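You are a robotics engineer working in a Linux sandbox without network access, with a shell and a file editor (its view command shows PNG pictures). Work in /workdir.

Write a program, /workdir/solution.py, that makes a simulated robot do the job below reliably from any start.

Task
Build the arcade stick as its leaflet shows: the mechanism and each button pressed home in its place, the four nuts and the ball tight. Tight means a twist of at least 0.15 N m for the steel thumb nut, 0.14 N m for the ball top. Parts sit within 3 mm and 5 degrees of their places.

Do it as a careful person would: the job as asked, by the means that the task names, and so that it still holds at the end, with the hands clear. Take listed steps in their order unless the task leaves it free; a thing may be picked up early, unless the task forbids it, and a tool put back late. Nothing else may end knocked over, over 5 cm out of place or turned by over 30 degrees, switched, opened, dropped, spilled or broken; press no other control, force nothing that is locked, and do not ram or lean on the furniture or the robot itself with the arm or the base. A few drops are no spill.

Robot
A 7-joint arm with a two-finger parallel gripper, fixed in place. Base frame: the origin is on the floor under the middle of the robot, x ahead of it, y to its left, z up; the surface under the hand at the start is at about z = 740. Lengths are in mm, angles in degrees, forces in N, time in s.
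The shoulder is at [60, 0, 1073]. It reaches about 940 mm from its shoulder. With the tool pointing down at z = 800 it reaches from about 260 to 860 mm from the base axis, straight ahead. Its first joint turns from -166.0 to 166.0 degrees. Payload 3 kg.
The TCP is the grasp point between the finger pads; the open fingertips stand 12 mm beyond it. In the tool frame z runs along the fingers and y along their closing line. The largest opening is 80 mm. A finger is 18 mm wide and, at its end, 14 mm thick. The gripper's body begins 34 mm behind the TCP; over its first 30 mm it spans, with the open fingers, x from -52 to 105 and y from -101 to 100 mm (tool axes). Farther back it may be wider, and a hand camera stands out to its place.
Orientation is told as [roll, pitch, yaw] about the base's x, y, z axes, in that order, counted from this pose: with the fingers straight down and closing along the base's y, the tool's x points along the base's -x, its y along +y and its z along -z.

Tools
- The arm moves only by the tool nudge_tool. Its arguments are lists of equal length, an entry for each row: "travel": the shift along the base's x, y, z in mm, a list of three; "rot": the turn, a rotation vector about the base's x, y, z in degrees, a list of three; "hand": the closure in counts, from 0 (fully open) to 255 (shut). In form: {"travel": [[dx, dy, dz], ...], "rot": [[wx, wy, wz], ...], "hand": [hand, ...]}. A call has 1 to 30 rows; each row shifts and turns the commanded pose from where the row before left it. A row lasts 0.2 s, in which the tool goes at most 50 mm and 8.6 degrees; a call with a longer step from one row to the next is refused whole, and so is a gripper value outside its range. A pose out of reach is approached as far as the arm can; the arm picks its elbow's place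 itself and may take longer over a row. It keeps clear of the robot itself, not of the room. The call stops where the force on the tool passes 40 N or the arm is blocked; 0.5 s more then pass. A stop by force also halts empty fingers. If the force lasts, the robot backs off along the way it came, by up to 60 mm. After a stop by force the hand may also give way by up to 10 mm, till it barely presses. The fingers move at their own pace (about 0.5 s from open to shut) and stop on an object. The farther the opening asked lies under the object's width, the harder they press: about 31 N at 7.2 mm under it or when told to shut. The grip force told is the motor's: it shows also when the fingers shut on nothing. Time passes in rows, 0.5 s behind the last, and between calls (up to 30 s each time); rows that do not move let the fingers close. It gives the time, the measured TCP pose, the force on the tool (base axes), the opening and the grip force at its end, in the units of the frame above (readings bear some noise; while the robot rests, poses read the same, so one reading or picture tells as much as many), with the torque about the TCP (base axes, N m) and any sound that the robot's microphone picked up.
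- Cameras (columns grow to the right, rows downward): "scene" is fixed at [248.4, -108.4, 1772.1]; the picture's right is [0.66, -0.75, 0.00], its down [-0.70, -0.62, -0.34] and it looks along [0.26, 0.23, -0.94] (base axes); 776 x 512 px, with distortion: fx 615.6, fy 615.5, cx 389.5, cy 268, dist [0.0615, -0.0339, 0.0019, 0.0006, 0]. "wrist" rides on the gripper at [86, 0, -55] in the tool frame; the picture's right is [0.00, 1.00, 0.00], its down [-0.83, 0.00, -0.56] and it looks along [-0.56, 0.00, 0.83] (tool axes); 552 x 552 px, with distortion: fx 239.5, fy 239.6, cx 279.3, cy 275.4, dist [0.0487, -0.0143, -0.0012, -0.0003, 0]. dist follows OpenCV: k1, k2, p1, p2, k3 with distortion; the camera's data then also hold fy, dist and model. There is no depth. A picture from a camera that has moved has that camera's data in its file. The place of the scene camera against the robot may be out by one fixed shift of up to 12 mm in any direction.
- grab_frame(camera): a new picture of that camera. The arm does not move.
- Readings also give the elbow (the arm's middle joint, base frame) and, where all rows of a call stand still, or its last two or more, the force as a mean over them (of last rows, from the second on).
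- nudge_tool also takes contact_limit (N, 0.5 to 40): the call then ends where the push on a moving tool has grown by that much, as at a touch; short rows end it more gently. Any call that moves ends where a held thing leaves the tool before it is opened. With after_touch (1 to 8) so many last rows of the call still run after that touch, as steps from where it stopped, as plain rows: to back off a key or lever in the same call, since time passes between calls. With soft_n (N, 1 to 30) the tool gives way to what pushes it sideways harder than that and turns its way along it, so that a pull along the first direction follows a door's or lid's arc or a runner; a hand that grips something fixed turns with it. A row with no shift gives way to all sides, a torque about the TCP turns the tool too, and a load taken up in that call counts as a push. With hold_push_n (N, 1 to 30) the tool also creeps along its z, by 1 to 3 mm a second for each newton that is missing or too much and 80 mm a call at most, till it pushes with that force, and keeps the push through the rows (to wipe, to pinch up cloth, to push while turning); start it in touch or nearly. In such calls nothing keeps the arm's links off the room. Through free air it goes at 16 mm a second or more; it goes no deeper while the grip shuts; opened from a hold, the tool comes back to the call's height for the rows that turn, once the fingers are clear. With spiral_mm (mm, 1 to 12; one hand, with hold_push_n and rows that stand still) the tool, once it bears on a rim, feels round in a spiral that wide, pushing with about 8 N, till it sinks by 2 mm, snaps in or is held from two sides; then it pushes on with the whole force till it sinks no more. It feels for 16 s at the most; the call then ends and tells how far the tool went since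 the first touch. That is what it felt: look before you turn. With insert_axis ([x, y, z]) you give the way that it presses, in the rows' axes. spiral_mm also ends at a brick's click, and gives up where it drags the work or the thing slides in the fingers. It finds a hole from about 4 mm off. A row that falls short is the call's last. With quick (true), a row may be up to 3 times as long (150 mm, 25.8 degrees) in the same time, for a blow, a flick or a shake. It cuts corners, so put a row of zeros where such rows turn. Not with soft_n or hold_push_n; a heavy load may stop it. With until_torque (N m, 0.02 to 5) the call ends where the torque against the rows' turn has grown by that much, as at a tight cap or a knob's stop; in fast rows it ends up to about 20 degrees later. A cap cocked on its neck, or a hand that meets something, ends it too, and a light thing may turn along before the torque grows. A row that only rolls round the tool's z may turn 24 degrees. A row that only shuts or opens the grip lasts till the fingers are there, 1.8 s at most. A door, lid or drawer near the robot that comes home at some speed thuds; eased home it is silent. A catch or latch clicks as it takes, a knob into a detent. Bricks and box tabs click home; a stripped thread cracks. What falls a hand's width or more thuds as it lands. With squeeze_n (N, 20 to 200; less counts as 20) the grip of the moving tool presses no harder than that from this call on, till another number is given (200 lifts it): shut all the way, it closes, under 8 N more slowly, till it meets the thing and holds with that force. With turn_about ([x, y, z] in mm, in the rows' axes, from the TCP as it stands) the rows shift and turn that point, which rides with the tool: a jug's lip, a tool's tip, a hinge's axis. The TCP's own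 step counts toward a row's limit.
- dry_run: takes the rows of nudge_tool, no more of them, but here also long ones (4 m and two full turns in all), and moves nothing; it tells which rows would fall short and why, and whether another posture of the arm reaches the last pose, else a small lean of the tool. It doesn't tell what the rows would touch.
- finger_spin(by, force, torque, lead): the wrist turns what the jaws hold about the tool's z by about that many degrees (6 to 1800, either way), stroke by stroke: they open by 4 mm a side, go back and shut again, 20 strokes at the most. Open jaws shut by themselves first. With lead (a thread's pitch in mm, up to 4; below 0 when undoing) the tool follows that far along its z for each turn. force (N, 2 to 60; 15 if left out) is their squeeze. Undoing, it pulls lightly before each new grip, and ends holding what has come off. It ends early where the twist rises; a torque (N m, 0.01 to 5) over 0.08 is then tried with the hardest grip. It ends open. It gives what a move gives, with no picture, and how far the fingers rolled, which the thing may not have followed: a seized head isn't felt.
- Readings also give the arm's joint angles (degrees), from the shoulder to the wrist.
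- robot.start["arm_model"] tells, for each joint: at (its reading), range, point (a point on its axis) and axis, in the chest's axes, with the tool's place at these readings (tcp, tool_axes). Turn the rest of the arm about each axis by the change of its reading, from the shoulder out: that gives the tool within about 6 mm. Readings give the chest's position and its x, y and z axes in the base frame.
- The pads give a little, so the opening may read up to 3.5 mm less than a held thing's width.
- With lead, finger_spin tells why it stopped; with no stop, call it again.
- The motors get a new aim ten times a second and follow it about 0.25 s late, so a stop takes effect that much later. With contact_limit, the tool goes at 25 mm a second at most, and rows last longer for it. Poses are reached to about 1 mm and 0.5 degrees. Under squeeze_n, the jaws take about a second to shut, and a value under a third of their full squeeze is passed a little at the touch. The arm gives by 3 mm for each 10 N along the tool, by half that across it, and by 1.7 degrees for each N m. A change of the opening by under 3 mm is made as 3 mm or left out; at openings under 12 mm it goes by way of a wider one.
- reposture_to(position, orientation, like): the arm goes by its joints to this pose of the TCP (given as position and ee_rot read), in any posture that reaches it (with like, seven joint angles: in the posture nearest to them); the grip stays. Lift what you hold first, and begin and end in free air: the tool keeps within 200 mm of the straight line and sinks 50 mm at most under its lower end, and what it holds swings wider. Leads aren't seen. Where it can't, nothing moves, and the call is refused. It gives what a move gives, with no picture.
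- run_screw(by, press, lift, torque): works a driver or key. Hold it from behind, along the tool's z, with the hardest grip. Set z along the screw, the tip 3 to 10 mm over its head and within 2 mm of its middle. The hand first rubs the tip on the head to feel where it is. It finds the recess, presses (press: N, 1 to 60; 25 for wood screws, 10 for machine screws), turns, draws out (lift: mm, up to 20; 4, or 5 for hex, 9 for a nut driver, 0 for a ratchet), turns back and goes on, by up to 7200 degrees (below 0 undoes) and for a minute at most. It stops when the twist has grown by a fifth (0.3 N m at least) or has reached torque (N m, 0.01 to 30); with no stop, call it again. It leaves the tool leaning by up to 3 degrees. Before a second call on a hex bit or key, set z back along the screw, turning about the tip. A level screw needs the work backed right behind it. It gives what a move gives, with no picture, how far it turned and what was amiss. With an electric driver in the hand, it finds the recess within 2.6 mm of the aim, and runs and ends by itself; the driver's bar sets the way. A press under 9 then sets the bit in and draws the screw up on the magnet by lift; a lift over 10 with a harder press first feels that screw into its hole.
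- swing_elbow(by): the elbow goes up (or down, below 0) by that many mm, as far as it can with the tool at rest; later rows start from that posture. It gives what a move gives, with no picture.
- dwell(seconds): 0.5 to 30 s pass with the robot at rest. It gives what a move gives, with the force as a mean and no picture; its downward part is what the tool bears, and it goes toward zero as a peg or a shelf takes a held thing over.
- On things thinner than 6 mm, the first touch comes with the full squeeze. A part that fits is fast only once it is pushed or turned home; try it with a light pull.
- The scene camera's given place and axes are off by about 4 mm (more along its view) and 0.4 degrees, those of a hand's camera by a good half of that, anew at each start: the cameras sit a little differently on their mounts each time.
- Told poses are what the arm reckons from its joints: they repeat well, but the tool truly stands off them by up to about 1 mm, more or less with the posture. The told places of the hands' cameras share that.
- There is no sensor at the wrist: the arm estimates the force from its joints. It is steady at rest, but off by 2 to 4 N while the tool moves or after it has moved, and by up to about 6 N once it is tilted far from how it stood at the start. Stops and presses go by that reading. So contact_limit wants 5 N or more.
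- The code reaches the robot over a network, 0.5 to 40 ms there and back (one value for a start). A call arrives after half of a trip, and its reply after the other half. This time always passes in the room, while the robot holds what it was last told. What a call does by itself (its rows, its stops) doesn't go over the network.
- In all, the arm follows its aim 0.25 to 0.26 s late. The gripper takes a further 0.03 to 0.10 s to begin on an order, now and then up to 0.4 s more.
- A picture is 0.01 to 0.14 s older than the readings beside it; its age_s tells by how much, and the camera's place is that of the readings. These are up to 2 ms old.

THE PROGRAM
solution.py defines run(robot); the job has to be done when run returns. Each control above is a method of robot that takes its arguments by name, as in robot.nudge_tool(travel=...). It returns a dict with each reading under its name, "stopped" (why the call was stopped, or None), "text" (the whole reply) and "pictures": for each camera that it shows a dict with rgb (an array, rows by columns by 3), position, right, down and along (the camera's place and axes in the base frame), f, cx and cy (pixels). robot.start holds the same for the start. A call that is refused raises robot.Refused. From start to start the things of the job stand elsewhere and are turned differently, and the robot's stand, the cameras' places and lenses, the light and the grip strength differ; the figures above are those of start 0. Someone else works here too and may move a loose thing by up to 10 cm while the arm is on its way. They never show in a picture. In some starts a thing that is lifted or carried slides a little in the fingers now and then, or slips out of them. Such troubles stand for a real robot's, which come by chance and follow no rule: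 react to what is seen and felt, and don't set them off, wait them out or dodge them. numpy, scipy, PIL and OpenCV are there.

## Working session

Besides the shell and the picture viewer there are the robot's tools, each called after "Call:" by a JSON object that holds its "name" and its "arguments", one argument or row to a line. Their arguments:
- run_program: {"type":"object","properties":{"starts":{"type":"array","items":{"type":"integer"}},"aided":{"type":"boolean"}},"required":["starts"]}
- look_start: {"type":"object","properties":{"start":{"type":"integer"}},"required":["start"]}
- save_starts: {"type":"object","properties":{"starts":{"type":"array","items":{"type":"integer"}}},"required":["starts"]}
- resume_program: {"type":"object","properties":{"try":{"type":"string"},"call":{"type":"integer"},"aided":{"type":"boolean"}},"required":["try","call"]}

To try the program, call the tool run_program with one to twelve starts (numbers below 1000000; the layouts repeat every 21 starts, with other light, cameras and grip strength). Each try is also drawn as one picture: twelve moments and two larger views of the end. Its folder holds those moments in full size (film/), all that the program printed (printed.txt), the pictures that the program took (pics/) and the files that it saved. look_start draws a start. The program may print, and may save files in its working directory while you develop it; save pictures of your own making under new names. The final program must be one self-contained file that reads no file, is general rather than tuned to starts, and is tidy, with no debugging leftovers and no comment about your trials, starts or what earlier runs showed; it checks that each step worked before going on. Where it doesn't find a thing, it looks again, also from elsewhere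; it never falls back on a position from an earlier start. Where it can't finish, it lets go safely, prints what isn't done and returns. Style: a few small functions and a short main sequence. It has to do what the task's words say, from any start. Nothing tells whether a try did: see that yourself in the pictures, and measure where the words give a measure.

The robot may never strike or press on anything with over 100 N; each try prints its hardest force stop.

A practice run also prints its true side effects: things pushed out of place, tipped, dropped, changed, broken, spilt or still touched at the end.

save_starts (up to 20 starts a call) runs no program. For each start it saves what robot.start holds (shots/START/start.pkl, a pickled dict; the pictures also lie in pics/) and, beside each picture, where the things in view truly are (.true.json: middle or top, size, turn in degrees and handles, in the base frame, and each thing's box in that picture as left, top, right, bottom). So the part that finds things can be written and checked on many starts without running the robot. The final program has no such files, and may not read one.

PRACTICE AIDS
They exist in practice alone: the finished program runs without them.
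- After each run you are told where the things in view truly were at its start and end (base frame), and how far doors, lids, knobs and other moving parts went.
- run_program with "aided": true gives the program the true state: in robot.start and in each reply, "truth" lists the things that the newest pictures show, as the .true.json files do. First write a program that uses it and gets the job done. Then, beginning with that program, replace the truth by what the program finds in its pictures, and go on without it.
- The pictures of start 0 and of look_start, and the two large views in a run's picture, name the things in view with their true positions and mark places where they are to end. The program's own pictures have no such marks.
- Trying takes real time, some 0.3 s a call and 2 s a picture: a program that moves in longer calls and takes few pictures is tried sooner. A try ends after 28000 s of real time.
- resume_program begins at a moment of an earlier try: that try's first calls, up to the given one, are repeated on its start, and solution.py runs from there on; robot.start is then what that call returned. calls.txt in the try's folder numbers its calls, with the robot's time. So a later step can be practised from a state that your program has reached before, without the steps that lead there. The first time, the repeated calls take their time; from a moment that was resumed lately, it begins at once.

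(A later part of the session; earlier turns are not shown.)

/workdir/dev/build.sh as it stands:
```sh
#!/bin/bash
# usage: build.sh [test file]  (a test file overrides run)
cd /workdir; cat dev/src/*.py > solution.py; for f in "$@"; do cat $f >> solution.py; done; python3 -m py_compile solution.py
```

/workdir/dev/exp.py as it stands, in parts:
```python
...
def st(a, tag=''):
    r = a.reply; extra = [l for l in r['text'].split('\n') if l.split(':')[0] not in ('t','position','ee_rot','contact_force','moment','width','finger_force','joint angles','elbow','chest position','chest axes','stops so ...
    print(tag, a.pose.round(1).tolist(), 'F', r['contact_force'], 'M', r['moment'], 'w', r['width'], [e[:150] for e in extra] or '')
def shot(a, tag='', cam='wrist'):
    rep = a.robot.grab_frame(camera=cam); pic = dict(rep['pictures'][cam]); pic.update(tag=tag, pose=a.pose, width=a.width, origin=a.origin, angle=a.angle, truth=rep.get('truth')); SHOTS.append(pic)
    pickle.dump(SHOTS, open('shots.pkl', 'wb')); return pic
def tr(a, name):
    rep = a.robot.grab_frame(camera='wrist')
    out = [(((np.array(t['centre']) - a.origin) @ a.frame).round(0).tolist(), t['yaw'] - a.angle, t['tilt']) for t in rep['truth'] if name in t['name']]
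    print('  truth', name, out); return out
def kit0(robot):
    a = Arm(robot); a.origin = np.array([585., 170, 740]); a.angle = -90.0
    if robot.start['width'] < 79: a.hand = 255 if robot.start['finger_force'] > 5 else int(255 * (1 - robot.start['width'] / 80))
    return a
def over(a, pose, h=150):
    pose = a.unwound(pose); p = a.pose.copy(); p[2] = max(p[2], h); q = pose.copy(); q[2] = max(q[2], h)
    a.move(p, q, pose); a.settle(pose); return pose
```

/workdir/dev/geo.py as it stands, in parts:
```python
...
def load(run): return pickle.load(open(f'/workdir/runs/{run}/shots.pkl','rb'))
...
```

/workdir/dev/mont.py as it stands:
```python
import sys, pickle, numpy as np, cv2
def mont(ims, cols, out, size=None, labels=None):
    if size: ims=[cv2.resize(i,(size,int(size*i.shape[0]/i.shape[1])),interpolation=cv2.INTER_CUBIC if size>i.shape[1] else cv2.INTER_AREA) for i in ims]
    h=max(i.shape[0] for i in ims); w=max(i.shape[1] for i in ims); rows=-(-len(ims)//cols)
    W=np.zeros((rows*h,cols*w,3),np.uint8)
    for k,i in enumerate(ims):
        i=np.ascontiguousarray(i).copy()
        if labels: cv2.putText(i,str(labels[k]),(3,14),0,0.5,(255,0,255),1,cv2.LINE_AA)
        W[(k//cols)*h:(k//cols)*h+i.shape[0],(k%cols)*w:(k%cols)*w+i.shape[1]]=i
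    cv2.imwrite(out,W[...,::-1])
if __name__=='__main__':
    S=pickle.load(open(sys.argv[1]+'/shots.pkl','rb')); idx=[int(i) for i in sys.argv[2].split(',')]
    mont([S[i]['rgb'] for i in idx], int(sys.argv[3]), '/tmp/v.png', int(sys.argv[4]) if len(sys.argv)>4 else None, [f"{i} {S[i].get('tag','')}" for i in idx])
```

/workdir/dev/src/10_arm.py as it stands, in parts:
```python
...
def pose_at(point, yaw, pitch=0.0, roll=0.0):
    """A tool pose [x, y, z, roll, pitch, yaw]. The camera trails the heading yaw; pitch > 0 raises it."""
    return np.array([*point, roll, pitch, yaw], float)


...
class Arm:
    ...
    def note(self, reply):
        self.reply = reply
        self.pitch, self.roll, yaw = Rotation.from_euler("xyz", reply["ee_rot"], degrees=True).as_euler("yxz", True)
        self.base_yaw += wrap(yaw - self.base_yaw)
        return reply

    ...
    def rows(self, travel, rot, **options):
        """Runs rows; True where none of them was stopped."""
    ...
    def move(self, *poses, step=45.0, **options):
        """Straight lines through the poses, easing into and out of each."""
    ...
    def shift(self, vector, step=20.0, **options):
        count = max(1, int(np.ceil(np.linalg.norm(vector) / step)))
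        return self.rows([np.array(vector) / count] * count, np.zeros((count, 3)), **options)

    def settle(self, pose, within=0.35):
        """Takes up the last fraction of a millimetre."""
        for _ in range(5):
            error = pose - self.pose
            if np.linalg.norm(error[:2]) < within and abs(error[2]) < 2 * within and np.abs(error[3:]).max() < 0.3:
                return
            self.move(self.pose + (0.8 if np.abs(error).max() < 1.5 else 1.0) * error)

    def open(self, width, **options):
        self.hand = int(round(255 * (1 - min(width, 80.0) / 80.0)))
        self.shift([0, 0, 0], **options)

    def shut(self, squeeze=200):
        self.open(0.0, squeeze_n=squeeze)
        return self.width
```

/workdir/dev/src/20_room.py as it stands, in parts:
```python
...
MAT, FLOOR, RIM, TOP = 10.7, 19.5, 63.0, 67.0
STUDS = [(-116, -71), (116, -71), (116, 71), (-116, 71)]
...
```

Call:
{"name": "resume_program", "arguments": {
  "try": "008_start0",
  "call": 55,
  "aided": true
}}

```text
start 0: the program ran to its end; ended at 119 s after 59 calls; force stops 0; side effects: as panel is still touched; picture: runs/009_start0/film.png
truly, at the start (base frame, mm): encoder board middle [445.0, 505.0, 769.0], turned -90.0 degrees; control panel middle [617.0, 468.0, 777.0], turned -90.0 degrees; shaft sleeve middle [378.0, 1.0, 760.0], turned 4.0 degrees; dust washer middle [470.0, -100.0, 764.0], turned -90.0 degrees; joystick mechanism middle [452.0, 335.0, 775.0], turned -67.0 degrees; ball top middle [471.0, -247.0, 767.0], turned -75.0 degrees; steel thumb nut middle [461.0, 246.0, 756.0], turned -177.0 degrees; steel thumb nut middle [463.0, 186.0, 756.0], turned 15.0 degrees; steel thumb nut middle [467.0, 115.0, 756.0], turned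 -125.0 degrees; steel thumb nut middle [450.0, 62.0, 756.0], turned -146.0 degrees; arcade button middle [517.0, -187.0, 768.0], turned -49.0 degrees; arcade button middle [693.0, -57.0, 768.0], turned 8.0 degrees; arcade button middle [643.0, -218.0, 770.0], turned -90.0 degrees; arcade button middle [577.0, -90.0, 770.0], turned -90.0 degrees; arcade button middle [643.0, -90.0, 770.0], turned -90.0 degrees; arcade button middle [394.0, -201.0, 768.0], turned -140.0 degrees
truly, at the end (base frame, mm): encoder board middle [585.0, 122.0, 770.0], turned -90.0 degrees; control panel middle [585.0, 169.0, 805.0], turned -90.0 degrees; shaft sleeve middle [378.0, 1.0, 760.0], turned 4.0 degrees; dust washer middle [470.0, -100.0, 764.0], turned -90.0 degrees; joystick mechanism middle [581.0, 240.0, 801.0], turned 90.0 degrees; ball top middle [471.0, -247.0, 767.0], turned -75.0 degrees; steel thumb nut middle [461.0, 246.0, 756.0], turned -177.0 degrees; steel thumb nut middle [463.0, 186.0, 756.0], turned 15.0 degrees; steel thumb nut middle [467.0, 115.0, 756.0], turned -125.0 degrees; steel thumb nut middle [450.0, 62.0, 756.0], turned -146.0 degrees; arcade button middle [517.0, -187.0, 768.0], turned -49.0 degrees; arcade button middle [693.0, -57.0, 768.0], turned 8.0 degrees; arcade button middle [643.0, -218.0, 770.0], turned -90.0 degrees; arcade button middle [577.0, -90.0, 770.0], turned -90.0 degrees; arcade button middle [643.0, -90.0, 770.0], turned -90.0 degrees; arcade button middle [394.0, -201.0, 768.0], turned -140.0 degrees
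board [-334.8, -140.0, 40.1, 0.1, 0.2, 89.9] F [0.7, -0.1, -0.6] M [-0.03, 0.01, -0.06] w 15.2 ['mean force: [0.64, 0.04, -0.55]']
up [-335.1, -140.3, 130.3, 0.1, 0.2, 89.9] F [0.4, -0.7, -1.0] M [0.05, -0.01, -0.06] w 15.2 
above [48.1, -0.2, 55.4, 0.3, -0.1, 90.1] F [-0.4, -1.9, 0.2] M [0.16, -0.1, -0.02] w 15.2 
touch [48.4, -0.1, 41.3, 0.3, -0.1, 90.1] F [-0.2, -0.4, 0.6] M [-0.03, 0.04, -0.16] w 15.2 ["stopped in row 19: the force on the tool changed by as much as was asked; the commanded pose now lies on the row's line, as far along as the tool got"]
push [48.3, -0.0, 41.2, 0.2, -0.1, 90.0] F [-4.5, -1.2, 12.1] M [-0.11, 0.11, -0.19] w 15.2 ['mean force: [-4.25, -1.11, 11.52]']
  truth board [([48.0, -0.0, 30.0], 0.0, 0)]
in [-292.2, 21.9, 41.2, -0.1, 0.2, 179.9] F [0.9, 0.0, 0.4] M [-0.03, 0.02, -0.05] w 25.2 
shut [-292.2, 21.8, 41.0, 0.2, 0.0, 180.0] F [0.6, -0.7, -0.3] M [-0.06, -0.17, 0.02] w 14.2 ['mean force: [0.45, -0.22, 0.21]']
up [-292.3, 22.4, 60.5, 0.2, 0.1, 180.0] F [-0.7, -0.9, -3.1] M [-0.07, 0.01, -0.16] w 14.2 
above [5.8, -9.9, 135.3, -0.3, 0.1, 179.7] F [-0.7, 0.5, -1.5] M [-0.19, -0.04, -0.04] w 14.2 
  truth panel [([0.0, 0.0, 131.0], 0.0, 0)]
above2 [6.4, -9.8, 85.4, -0.1, -0.4, 180.1] F [0.7, -1.1, -1.9] M [-0.02, 0.11, -0.02] w 14.2 
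touch [6.3, -9.5, 68.9, -0.2, -0.4, 180.1] F [-0.3, 0.1, 0.0] M [-0.08, -0.18, -0.06] w 14.2 ["stopped in row 20: the force on the tool changed by as much as was asked; the commanded pose now lies on the row's line, as far along as the tool got"]
  truth panel [([1.0, -0.0, 65.0], 0.0, 0)]
```

```bash
cd /workdir
cat > /tmp/t.py <<'E'
def run(robot):
    a = kit0(robot)
    a.open(26); a.shift([0, 0, 70]); shot(a, 'panel')
    nuts = [(-76, -124), (-16, -122), (55, -118), (108, -135)]
    for k, ((x, y), (sx, sy)) in enumerate(zip(nuts[:2], STUDS)):
        p = over(a, pose_at((x, y, 85), 90), 130); a.open(34); shot(a, 'nut')
        p[2] = MAT + 12 + 3; a.move(p, step=10); a.settle(p); shot(a, 'pre'); a.shut(20); st(a, 'nut'); a.shift([0, 0, 80])
        q = over(a, pose_at((sx + k, sy, 73.5 + 15 + 4), 90), 110); shot(a, 'above')
        a.shift([0, 0, -14], step=1, contact_limit=6); st(a, 'touch'); shot(a, 'touch'); tr(a, 'nut')
        for i in range(3):
            a.note(robot.finger_spin(by=1800, force=15, torque=0.2, lead=1.0)); st(a, 'spin'); print(a.reply['text'].split('\n')[-1])
            if 'no stop' not in a.reply['text'] and a.reply['stopped']: break
        shot(a, 'spun'); a.open(34); a.shift([0, 0, 50]); tr(a, 'nut')
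E
dev/build.sh dev/exp.py /tmp/t.py; python3 - <<'E'
import sys; sys.path.insert(0,'/workdir/dev')
from geo import *
A=load('007_start0');B=load('008_start0');C=load('009_start0')
L=[A[3],B[0],B[2]]+[p for p in C if p['tag'] in('bheld','above','above2')]
mont([p['rgb'][60:480] for p in L[:8]],4,'/tmp/v.png',470,[p['tag'] for p in L])
E
```

```text
(no output)
```

View /tmp/v.png

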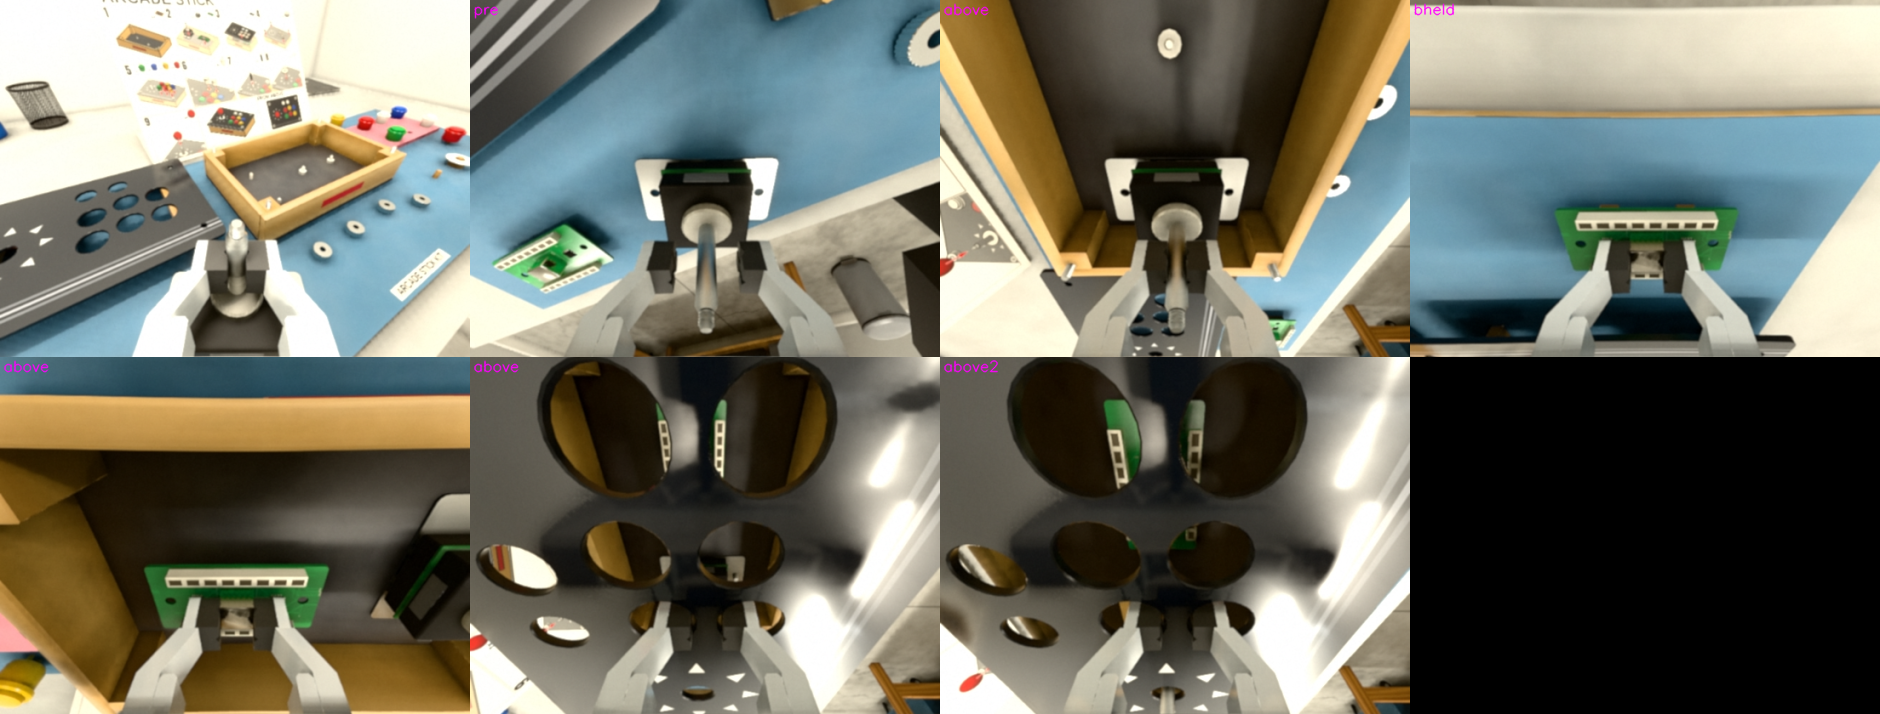

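Call:
{"name": "resume_program", "arguments": {
  "try": "009_start0",
  "call": 114,
  "aided": true
}}

```text
start 0: the program ran to its end; ended at 499 s after 62 calls; force stops 0; side effects: none; picture: runs/010_start0/film.png
truly, at the start (base frame, mm): encoder board middle [445.0, 505.0, 769.0], turned -90.0 degrees; control panel middle [617.0, 468.0, 777.0], turned -90.0 degrees; shaft sleeve middle [378.0, 1.0, 760.0], turned 4.0 degrees; dust washer middle [470.0, -100.0, 764.0], turned -90.0 degrees; joystick mechanism middle [452.0, 335.0, 775.0], turned -67.0 degrees; ball top middle [471.0, -247.0, 767.0], turned -75.0 degrees; steel thumb nut middle [461.0, 246.0, 756.0], turned -177.0 degrees; steel thumb nut middle [463.0, 186.0, 756.0], turned 15.0 degrees; steel thumb nut middle [467.0, 115.0, 756.0], turned -125.0 degrees; steel thumb nut middle [450.0, 62.0, 756.0], turned -146.0 degrees; arcade button middle [517.0, -187.0, 768.0], turned -49.0 degrees; arcade button middle [693.0, -57.0, 768.0], turned 8.0 degrees; arcade button middle [643.0, -218.0, 770.0], turned -90.0 degrees; arcade button middle [577.0, -90.0, 770.0], turned -90.0 degrees; arcade button middle [643.0, -90.0, 770.0], turned -90.0 degrees; arcade button middle [394.0, -201.0, 768.0], turned -140.0 degrees
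truly, at the end (base frame, mm): encoder board middle [585.0, 122.0, 770.0], turned -90.0 degrees; control panel middle [585.0, 169.0, 805.0], turned -90.0 degrees; shaft sleeve middle [378.0, 1.0, 760.0], turned 4.0 degrees; dust washer middle [470.0, -100.0, 764.0], turned -90.0 degrees; joystick mechanism middle [581.0, 240.0, 801.0], turned 90.0 degrees; ball top middle [471.0, -247.0, 767.0], turned -75.0 degrees; steel thumb nut middle [514.0, 286.0, 812.0], turned -54.0 degrees; steel thumb nut middle [514.0, 54.0, 812.0], turned 141.0 degrees; steel thumb nut middle [467.0, 115.0, 756.0], turned -125.0 degrees; steel thumb nut middle [450.0, 62.0, 756.0], turned -146.0 degrees; arcade button middle [517.0, -187.0, 768.0], turned -49.0 degrees; arcade button middle [693.0, -57.0, 768.0], turned 8.0 degrees; arcade button middle [643.0, -218.0, 770.0], turned -90.0 degrees; arcade button middle [577.0, -90.0, 770.0], turned -90.0 degrees; arcade button middle [643.0, -90.0, 770.0], turned -90.0 degrees; arcade button middle [394.0, -201.0, 768.0], turned -140.0 degrees
nut [-75.7, -124.0, 25.4, 0.0, -0.1, 89.7] F [-0.3, -0.4, -0.2] M [-0.15, 0.04, -0.04] w 19.3 ['mean force: [-0.15, -0.3, 0.02]']
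touch [-116.2, -71.0, 86.5, 0.1, 0.1, 90.1] F [0.6, -0.4, 1.6] M [-0.03, -0.07, -0.12] w 19.3 ["stopped in row 8: the force on the tool changed by as much as was asked; the commanded pose now lies on the row's line, as far along as the tool got"]
  truth nut [([-116.0, -71.0, 78.0], -86.0, 0), ([-16.0, -122.0, 16.0], 105.0, 0), ([55.0, -118.0, 16.0], -35.0, 0), ([108.0, -135.0, 16.0], -56.0, 0)]
spin [-116.5, -70.9, 82.6, 0.1, 0.7, -21.0] F [0.6, -0.7, 0.3] M [0.1, 0.05, -0.1] w 31.2 ['mean force: [0.82, -0.81, 0.05]', 'fingers rolled: 1190.0', 'strokes: 8']
strokes: 8
spin [-115.5, -70.5, 80.7, 0.2, 0.3, 44.1] F [1.4, -0.7, -0.7] M [0.09, 0.11, -0.09] w 31.0 ['mean force: [1.44, -0.75, -0.82]', 'fingers rolled: 1009.0', 'strokes: 8', 'stopped: the twist at the wrist rose to the torque asked for']
stopped: the twist at the wrist rose to the torque asked for
  truth nut [([-116.0, -71.0, 72.0], 36.0, 0), ([-16.0, -122.0, 16.0], 105.0, 0), ([55.0, -118.0, 16.0], -35.0, 0), ([108.0, -135.0, 16.0], -56.0, 0)]
nut [-16.1, -122.3, 25.6, 0.0, 0.4, 90.1] F [0.4, 0.1, 1.2] M [0.03, 0.08, -0.08] w 19.1 ['mean force: [0.8, 0.18, 0.44]']
touch [116.3, -71.5, 87.3, 0.0, 0.2, 90.0] F [-0.2, -0.2, 1.1] M [0.05, -0.12, 0.01] w 19.1 ["stopped in row 6: the force on the tool changed by as much as was asked; the commanded pose now lies on the row's line, as far along as the tool got"]
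  truth nut [([-116.0, -71.0, 72.0], 36.0, 0), ([116.0, -71.0, 78.0], 104.0, 0), ([55.0, -118.0, 16.0], -35.0, 0), ([108.0, -135.0, 16.0], -56.0, 0)]
spin [115.9, -70.9, 84.9, -0.4, 0.2, -50.9] F [-0.3, 0.1, 0.1] M [0.03, -0.05, 0.04] w 31.1 ['mean force: [-0.27, 0.13, -0.04]', 'fingers rolled: 1040.0', 'strokes: 7']
strokes: 7
spin [116.9, -71.4, 82.6, -0.1, 0.5, -41.7] F [1.1, 0.2, 0.2] M [0.0, 0.19, -0.13] w 30.2 ['mean force: [1.0, -0.33, 0.23]', 'fingers rolled: 1070.0', 'strokes: 7']
strokes: 7
spin [116.3, -71.5, 83.0, -0.1, -0.3, 107.2] F [0.3, -0.9, -1.0] M [0.04, 0.0, 0.0] w 31.0 ['mean force: [0.35, -0.8, -1.05]', 'fingers rolled: 450.0', 'strokes: 6', 'stopped: the twist at the wrist rose to the torque asked for']
stopped: the twist at the wrist rose to the torque asked for
  truth nut [([-116.0, -71.0, 72.0], 36.0, 0), ([116.0, -71.0, 72.0], 231.0, 0), ([55.0, -118.0, 16.0], -35.0, 0), ([108.0, -135.0, 16.0], -56.0, 0)]
```

```bash
cd /workdir; ls -ld --time-style=full-iso runs/009_start0 runs/010_start0 | cut -c30-
cat > /tmp/t.py <<'E'
def run(robot):
    a = kit0(robot)
    Z = np.zeros((6, 3))
    for k, (name, (x, y, z), (hx, hy), d) in enumerate([('arcade', (260, -8, 13), (6, -30), 33), ('arcade', (357, -68, MAT), (44, -22), 33), ('start', (388, -8, 13), (0, 58), 27)]):
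        p = over(a, pose_at((x, y, 95), 90), 130); a.open(d + 12); shot(a, 'btn')
        p[2] = z + 29 + 5; a.move(p, step=10); a.settle(p); shot(a, 'pre'); a.shut(); st(a, 'btn'); a.shift([0, 0, 80])
        q = over(a, pose_at((hx + 0.8 * k, hy, TOP + 34 + 4), 90), 130); shot(a, 'above')
        a.shift([0, 0, -17], step=1, contact_limit=6); st(a, 'touch'); shot(a, 'touch')
        a.open(d + 8); a.shift([0, 0, 30]); shot(a, 'let go'); a.shut()
        a.shift([0, 0, -40], step=2, contact_limit=6); st(a, 'touch2')
        for n in (10, 15, 20, 25, 30):
            a.rows(Z, Z, hold_push_n=n); st(a, f'push{n}')
        a.shift([0, 0, 40]); shot(a, 'pressed')
    tr(a, 'button')
    # sleeve
    p = over(a, pose_at((169, -207, 90), 90), 130); a.open(26); shot(a, 'sleeve')
    p[2] = 40; a.move(p, step=10); a.settle(p); shot(a, 'pre'); a.shut(); st(a, 'sleeve'); a.shift([0, 0, 110])
    q = over(a, pose_at((-70, -4, 104 + 40 + 4), 90), 150); shot(a, 'above')
    a.shift([0, 0, -55], step=2, contact_limit=6); st(a, 'touch'); shot(a, 'touch'); a.open(26); a.shift([0, 0, 50]); tr(a, 'sleeve')
    # washer
    p = over(a, pose_at((270, -115, 80), 90), 130); a.open(50); shot(a, 'washer')
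    p[2] = 24 + 8; a.move(p, step=10); a.settle(p); shot(a, 'pre'); a.shut(); st(a, 'washer'); a.shift([0, 0, 100])
    q = over(a, pose_at((-70, -4, 104 + 8 + 5), 90), 150); shot(a, 'above')
    a.shift([0, 0, -36], step=2, contact_limit=6); st(a, 'touch'); shot(a, 'touch'); a.open(50); a.shift([0, 0, 50]); tr(a, 'washer')
    # ball
    p = over(a, pose_at((417, -114, 90), 90), 130); a.open(48); shot(a, 'ball')
    p[2] = MAT + 15.5 + 3; a.move(p, step=10); a.settle(p); shot(a, 'pre'); a.shut(); st(a, 'ball'); a.shift([0, 0, 110])
    q = over(a, pose_at((-70, -4, 104 + 18.5 + 5), 90), 150); shot(a, 'above')
    a.shift([0, 0, -16], step=1, contact_limit=6); st(a, 'touch'); shot(a, 'touch'); tr(a, 'ball')
    for i in range(4):
        a.note(robot.finger_spin(by=1800, force=15, torque=0.2, lead=1.0)); st(a, 'spin')
        if a.reply['stopped']: break
    shot(a, 'spun'); a.open(50); a.shift([0, 0, 50]); tr(a, 'ball'); shot(a, 'end')
E
dev/build.sh dev/exp.py /tmp/t.py; sed -i "s/print(tag, a.pose.round(1).tolist(), 'F', r\['contact_force'\], 'M', r\['moment'\], 'w', r\['width'\], \[e\[:150\] for e in extra\] or '')/print(tag, *a.pose.round(1), 'F', *r['contact_force'], 'w', r['width'], *[e[:60] for e in extra if 'mean' not in e])/" dev/exp.py; dev/build.sh dev/exp.py /tmp/t.py
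```

```text
 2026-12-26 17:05:35.992930656 +0000 runs/009_start0
 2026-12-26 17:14:53.900957327 +0000 runs/010_start0
```

Call:
{"name": "resume_program", "arguments": {
  "try": "010_start0",
  "call": 176,
  "aided": true
}}

```text
start 0: the program ran to its end; ended at 787 s after 166 calls; force stops 0; side effects: none; picture: runs/011_start0/film.png
truly, at the start (base frame, mm): encoder board middle [445.0, 505.0, 769.0], turned -90.0 degrees; control panel middle [617.0, 468.0, 777.0], turned -90.0 degrees; shaft sleeve middle [378.0, 1.0, 760.0], turned 4.0 degrees; dust washer middle [470.0, -100.0, 764.0], turned -90.0 degrees; joystick mechanism middle [452.0, 335.0, 775.0], turned -67.0 degrees; ball top middle [471.0, -247.0, 767.0], turned -75.0 degrees; steel thumb nut middle [461.0, 246.0, 756.0], turned -177.0 degrees; steel thumb nut middle [463.0, 186.0, 756.0], turned 15.0 degrees; steel thumb nut middle [467.0, 115.0, 756.0], turned -125.0 degrees; steel thumb nut middle [450.0, 62.0, 756.0], turned -146.0 degrees; arcade button middle [517.0, -187.0, 768.0], turned -49.0 degrees; arcade button middle [693.0, -57.0, 768.0], turned 8.0 degrees; arcade button middle [643.0, -218.0, 770.0], turned -90.0 degrees; arcade button middle [577.0, -90.0, 770.0], turned -90.0 degrees; arcade button middle [643.0, -90.0, 770.0], turned -90.0 degrees; arcade button middle [394.0, -201.0, 768.0], turned -140.0 degrees
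truly, at the end (base frame, mm): encoder board middle [585.0, 122.0, 770.0], turned -90.0 degrees; control panel middle [585.0, 169.0, 805.0], turned -90.0 degrees; shaft sleeve middle [581.0, 239.0, 815.0], turned 8.0 degrees; dust washer middle [581.0, 239.0, 808.0], turned -97.0 degrees; ball top middle [581.0, 240.0, 853.0], turned -69.0 degrees; steel thumb nut middle [514.0, 286.0, 812.0], turned -53.0 degrees; steel thumb nut middle [514.0, 54.0, 812.0], turned 141.0 degrees; steel thumb nut middle [467.0, 115.0, 756.0], turned -125.0 degrees; steel thumb nut middle [450.0, 62.0, 756.0], turned -146.0 degrees; arcade button middle [563.0, 125.0, 799.0], turned -49.0 degrees; arcade button middle [693.0, -57.0, 768.0], turned 8.0 degrees; arcade button middle [643.0, -218.0, 770.0], turned -90.0 degrees; arcade button middle [555.0, 163.0, 799.0], turned -90.0 degrees; arcade button middle [643.0, -90.0, 770.0], turned -90.0 degrees; arcade button middle [394.0, -201.0, 768.0], turned -140.0 degrees; start button middle [643.0, -154.0, 770.0], turned -90.0 degrees
1 F -4.7 -2.6 14.5 w 0.0 heard: snap
push20 6.0 -29.5 88.2 0.0 0.0 90.1 F -6.5 -3.2 19.3 w 0.0
push25 6.0 -29.5 88.2 0.0 -0.1 90.1 F -9.1 -4.0 26.3 w 0.0
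push30 6.0 -29.5 88.2 0.0 -0.1 90.1 F -10.8 -4.6 30.9 w 0.0
btn 356.8 -67.7 45.3 -0.2 0.3 90.4 F 0.3 -0.9 3.1 w 31.3
touch 44.7 -21.9 88.0 -0.2 0.1 90.0 F 0.1 -0.7 0.9 w 31.3
touch2 44.8 -21.9 89.3 0.1 0.4 90.0 F 0.3 -0.6 0.9 w 0.0 stopped in row 16: the force on the tool changed by as much 
push10 44.8 -21.6 89.0 0.1 0.2 90.0 F -3.6 -1.7 10.5 w 0.0
push15 45.0 -21.9 88.1 0.1 0.1 89.9 F -5.1 -1.5 14.8 w 0.0 heard: snap
push20 45.0 -21.8 88.1 0.2 0.1 89.9 F -7.0 -1.9 19.6 w 0.0
push25 45.0 -21.8 88.1 0.2 0.0 89.9 F -9.8 -2.5 26.6 w 0.0
push30 45.0 -21.8 88.1 0.2 -0.1 89.9 F -9.9 -4.7 31.2 w 0.0
btn 387.3 -8.5 46.8 -0.2 -0.1 90.2 F 0.4 -1.9 -0.9 w 25.9
touch 1.1 57.7 88.0 0.2 0.1 89.9 F -2.5 1.4 2.6 w 25.9
touch2 1.7 57.9 89.7 -0.1 -0.2 89.9 F -1.2 -1.1 1.5 w 0.0 stopped in row 17: the force on the tool changed by as much 
push10 1.6 58.0 89.3 -0.1 -0.3 89.9 F -4.9 -2.3 11.1 w 0.0
push15 1.8 57.7 88.2 0.0 -0.4 89.9 F -6.7 -2.8 15.5 w 0.0 heard: snap
push20 1.8 57.7 88.2 0.0 -0.4 89.9 F -8.4 -3.4 19.7 w 0.0
push25 1.8 57.8 88.1 0.0 -0.5 89.9 F -11.3 -4.3 25.8 w 0.0
push30 1.8 57.8 88.1 0.1 -0.5 89.9 F -13.0 -4.9 29.8 w 0.0
  truth button [([45.0, -22.0, 59.0], 41.0, 0), ([227.0, 108.0, 28.0], 98.0, 0), ([388.0, 58.0, 30.0], 0.0, 0), ([7.0, -30.0, 59.0], 0.0, 0), ([260.0, 58.0, 30.0], 0.0, 0), ([371.0, -191.0, 28.0], -50.0, 0)]
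sleeve 168.6 -207.1 40.2 0.0 0.0 90.0 F -0.1 -2.0 0.6 w 12.3
touch -70.2 -4.2 95.4 0.0 0.0 90.0 F -0.4 -0.2 0.5 w 12.3 stopped in row 28: the force on the tool changed by as much 
  truth sleeve [([-70.0, -4.0, 75.0], 94.0, 0)]
washer 270.4 -115.2 32.0 0.0 0.0 90.0 F 1.2 -0.4 -0.9 w 36.9
touch -70.4 -3.6 103.3 0.0 0.0 90.0 F 0.8 -0.8 0.9 w 36.9 stopped in row 9: the force on the tool changed by as much a
  truth washer [([-70.0, -3.0, 93.0], 1.0, 27)]
ball 417.3 -114.1 28.0 0.0 -0.1 89.7 F 0.2 -0.6 0.6 w 32.5
touch -70.1 -4.1 117.9 0.1 -0.2 90.0 F 0.2 -0.4 0.9 w 32.5 heard: pop stopped in row 11: the force on the tool changed by as much 
  truth ball [([-70.0, -4.0, 117.0], 16.0, 0)]
spin -70.4 -3.8 116.7 0.2 0.3 -21.3 F 0.4 -0.6 -0.3 w 50.6 heard: snap fingers rolled: 1010.0 strokes: 7
spin -69.8 -4.0 116.0 -0.5 -0.2 153.2 F 0.6 -1.4 -0.5 w 49.8 fingers rolled: 415.0 strokes: 5 stopped: the twist at the wrist rose to the torque asked for
  truth ball [([-70.0, -4.0, 113.0], 21.0, 0)]
```

```bash
cd /workdir && ls && cat dev/src/10_arm.py
```

```text
__pycache__
dev
pics
runs
shots
solution.py
start0
import cv2
import numpy as np
from scipy.optimize import least_squares
from scipy.spatial.transform import Rotation

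UP = np.array([0.0, 0.0, 1.0])


class Failed(Exception):
    """A step could not be done."""


def turn(vector):
    return Rotation.from_rotvec(vector, degrees=True).as_matrix()


def heading(angle):
    return np.array([np.cos(np.radians(angle)), np.sin(np.radians(angle)), 0.0])


def bearing(vector):
    return np.degrees(np.arctan2(vector[1], vector[0]))


def wrap(angle):
    return (angle + 180.0) % 360.0 - 180.0


def pose_at(point, yaw, pitch=0.0, roll=0.0):
    """A tool pose [x, y, z, roll, pitch, yaw]. The camera trails the heading yaw; pitch > 0 raises it."""
    return np.array([*point, roll, pitch, yaw], float)


def tool_axes(pose):
    return Rotation.from_euler("yxz", pose[[4, 3, 5]], degrees=True).as_matrix() * [-1.0, 1.0, -1.0]


def backed_off(pose, distance):
    return np.r_[pose[:3] - distance * tool_axes(pose)[:, 2], pose[3:]]


def raised(pose, height):
    return pose + [0, 0, height, 0, 0, 0]


class Kinematics:
    """Tells whether the arm reaches a pose (base frame) with room left in its joints."""

    def __init__(self, start):
        model, chest = start["arm_model"], np.array(start["chest position"])
        self.zero = np.array(model["at"])
        self.low, self.high = np.array(model["range"]).T
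        self.points, self.axes = np.array(model["point"]) + chest, np.array(model["axis"])
        self.tcp, self.tool = np.array(model["tcp"]) + chest, np.array(model["tool_axes"]).T

    def forward(self, joints):
        spin, shift, points, axes = np.eye(3), np.zeros(3), [], []
        steps = turn(self.axes * (joints - self.zero)[:, None])
        for point, axis, step in zip(self.points, self.axes, steps):
            points.append(spin @ point + shift)
            axes.append(spin @ axis)
            spin, shift = spin @ step, shift + spin @ (point - step @ point)
        return spin @ self.tcp + shift, spin @ self.tool, np.array(points), np.array(axes)

    def solve(self, pose):
        """Joint angles, their least distance from a limit, and the wrist's place."""
        side = bearing(pose[:2] - self.points[0, :2])
        joints = np.array([side, 25.0, 0.0, 115.0, 0.0, 40.0, side - pose[5]])
        for share in (0, 0, 0, 0.2, 0.4, 0.6, 0.8, 1, 1, 1, 1, 1, 1):
            tcp, tool, points, axes = self.forward(joints)
            wanted = tool_axes(pose * [1, 1, 1, share, share, 1])
            error = np.r_[pose[:3] - tcp, 300 * Rotation.from_matrix(wanted @ tool.T).as_rotvec()]
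            jacobian = np.vstack([np.cross(axes, tcp - points).T, 300 * axes.T])
            step = np.degrees(jacobian.T @ np.linalg.solve(jacobian @ jacobian.T + 200 * np.eye(6), error))
            joints = joints + step * min(1.0, 30 / (np.abs(step).max() + 1e-9))
        room = min((joints - self.low).min(), (self.high - joints).min())
        return joints, (room if np.linalg.norm(error) < 2 else -90.0), points[5]


class Arm:
    """The robot's controls, with all poses in a frame that lies on the table."""

    def __init__(self, robot):
        self.robot, self.kinematics = robot, Kinematics(robot.start)
        self.origin, self.angle = np.array([0.0, 0.0, 740.0]), 0.0
        self.hand, self.reply = 0, robot.start
        self.base_yaw = bearing(robot.start["position"]) - robot.start["joint angles"][6]
        self.note(robot.start)

    def note(self, reply):
        self.reply = reply
        self.pitch, self.roll, yaw = Rotation.from_euler("xyz", reply["ee_rot"], degrees=True).as_euler("yxz", True)
        self.base_yaw += wrap(yaw - self.base_yaw)
        return reply

    @property
    def frame(self):
        return turn(self.angle * UP)

    @property
    def pose(self):
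        point = (np.array(self.reply["position"]) - self.origin) @ self.frame
        return np.r_[point, self.roll, self.pitch, self.base_yaw - self.angle]

    @property
    def width(self):
        return self.reply["width"]

    def in_base(self, pose):
        return np.r_[self.origin + self.frame @ pose[:3], pose[3:5], pose[5] + self.angle]

    def easy_yaw(self, point):
        """The yaw that leaves the last joint in the middle of its range."""
        return bearing(self.origin + self.frame @ point[:3]) - self.angle + 45.0

    def unwound(self, pose):
        middle = self.easy_yaw(pose)
        return np.r_[pose[:5], middle + wrap(pose[5] - middle)]

    def reach(self, pose):
        _, room, wrist = self.kinematics.solve(self.in_base(pose))
        return room, (wrist - self.origin) @ self.frame

    def rows(self, travel, rot, **options):
        """Runs rows; True where none of them was stopped."""
        travel, rot = np.array(travel) @ self.frame.T, np.array(rot) @ self.frame.T
        for i in range(0, len(travel), 30):
            part = slice(i, i + 30)
            self.note(self.robot.nudge_tool(travel=travel[part].tolist(), rot=rot[part].tolist(),
                                            hand=[self.hand] * len(travel[part]), **options))
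            if self.reply["stopped"]:
                return False
        return True

    def move(self, *poses, step=45.0, **options):
        """Straight lines through the poses, easing into and out of each."""
        path = [self.pose]
        for goal in poses:
            start, change = path[-1], goal - path[-1]
            length = max(np.linalg.norm(change[:3]) / step, np.linalg.norm(change[3:]) / 8.0)
            count = int(np.ceil(length)) + (2 if length > 1.5 and step > 10 else 0)
            weights = np.ones(max(count, 1))
            if count > np.ceil(length):
                weights[[0, -1]] = 0.35
            path += [start + change * share for share in np.cumsum(weights) / weights.sum()]
        axes = [tool_axes(pose) for pose in path]
        rot = [Rotation.from_matrix(b @ a.T).as_rotvec(degrees=True) for a, b in zip(axes, axes[1:])]
        return self.rows(np.diff(np.array(path)[:, :3], axis=0), rot, **options)

    def shift(self, vector, step=20.0, **options):
        count = max(1, int(np.ceil(np.linalg.norm(vector) / step)))
        return self.rows([np.array(vector) / count] * count, np.zeros((count, 3)), **options)

    def settle(self, pose, within=0.35):
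        """Takes up the last fraction of a millimetre."""
        for _ in range(5):
            error = pose - self.pose
            if np.linalg.norm(error[:2]) < within and abs(error[2]) < 2 * within and np.abs(error[3:]).max() < 0.3:
                return
            self.move(self.pose + (0.8 if np.abs(error).max() < 1.5 else 1.0) * error)

    def open(self, width, **options):
        self.hand = int(round(255 * (1 - min(width, 80.0) / 80.0)))
        self.shift([0, 0, 0], **options)

    def shut(self, squeeze=200):
        self.open(0.0, squeeze_n=squeeze)
        return self.width
```

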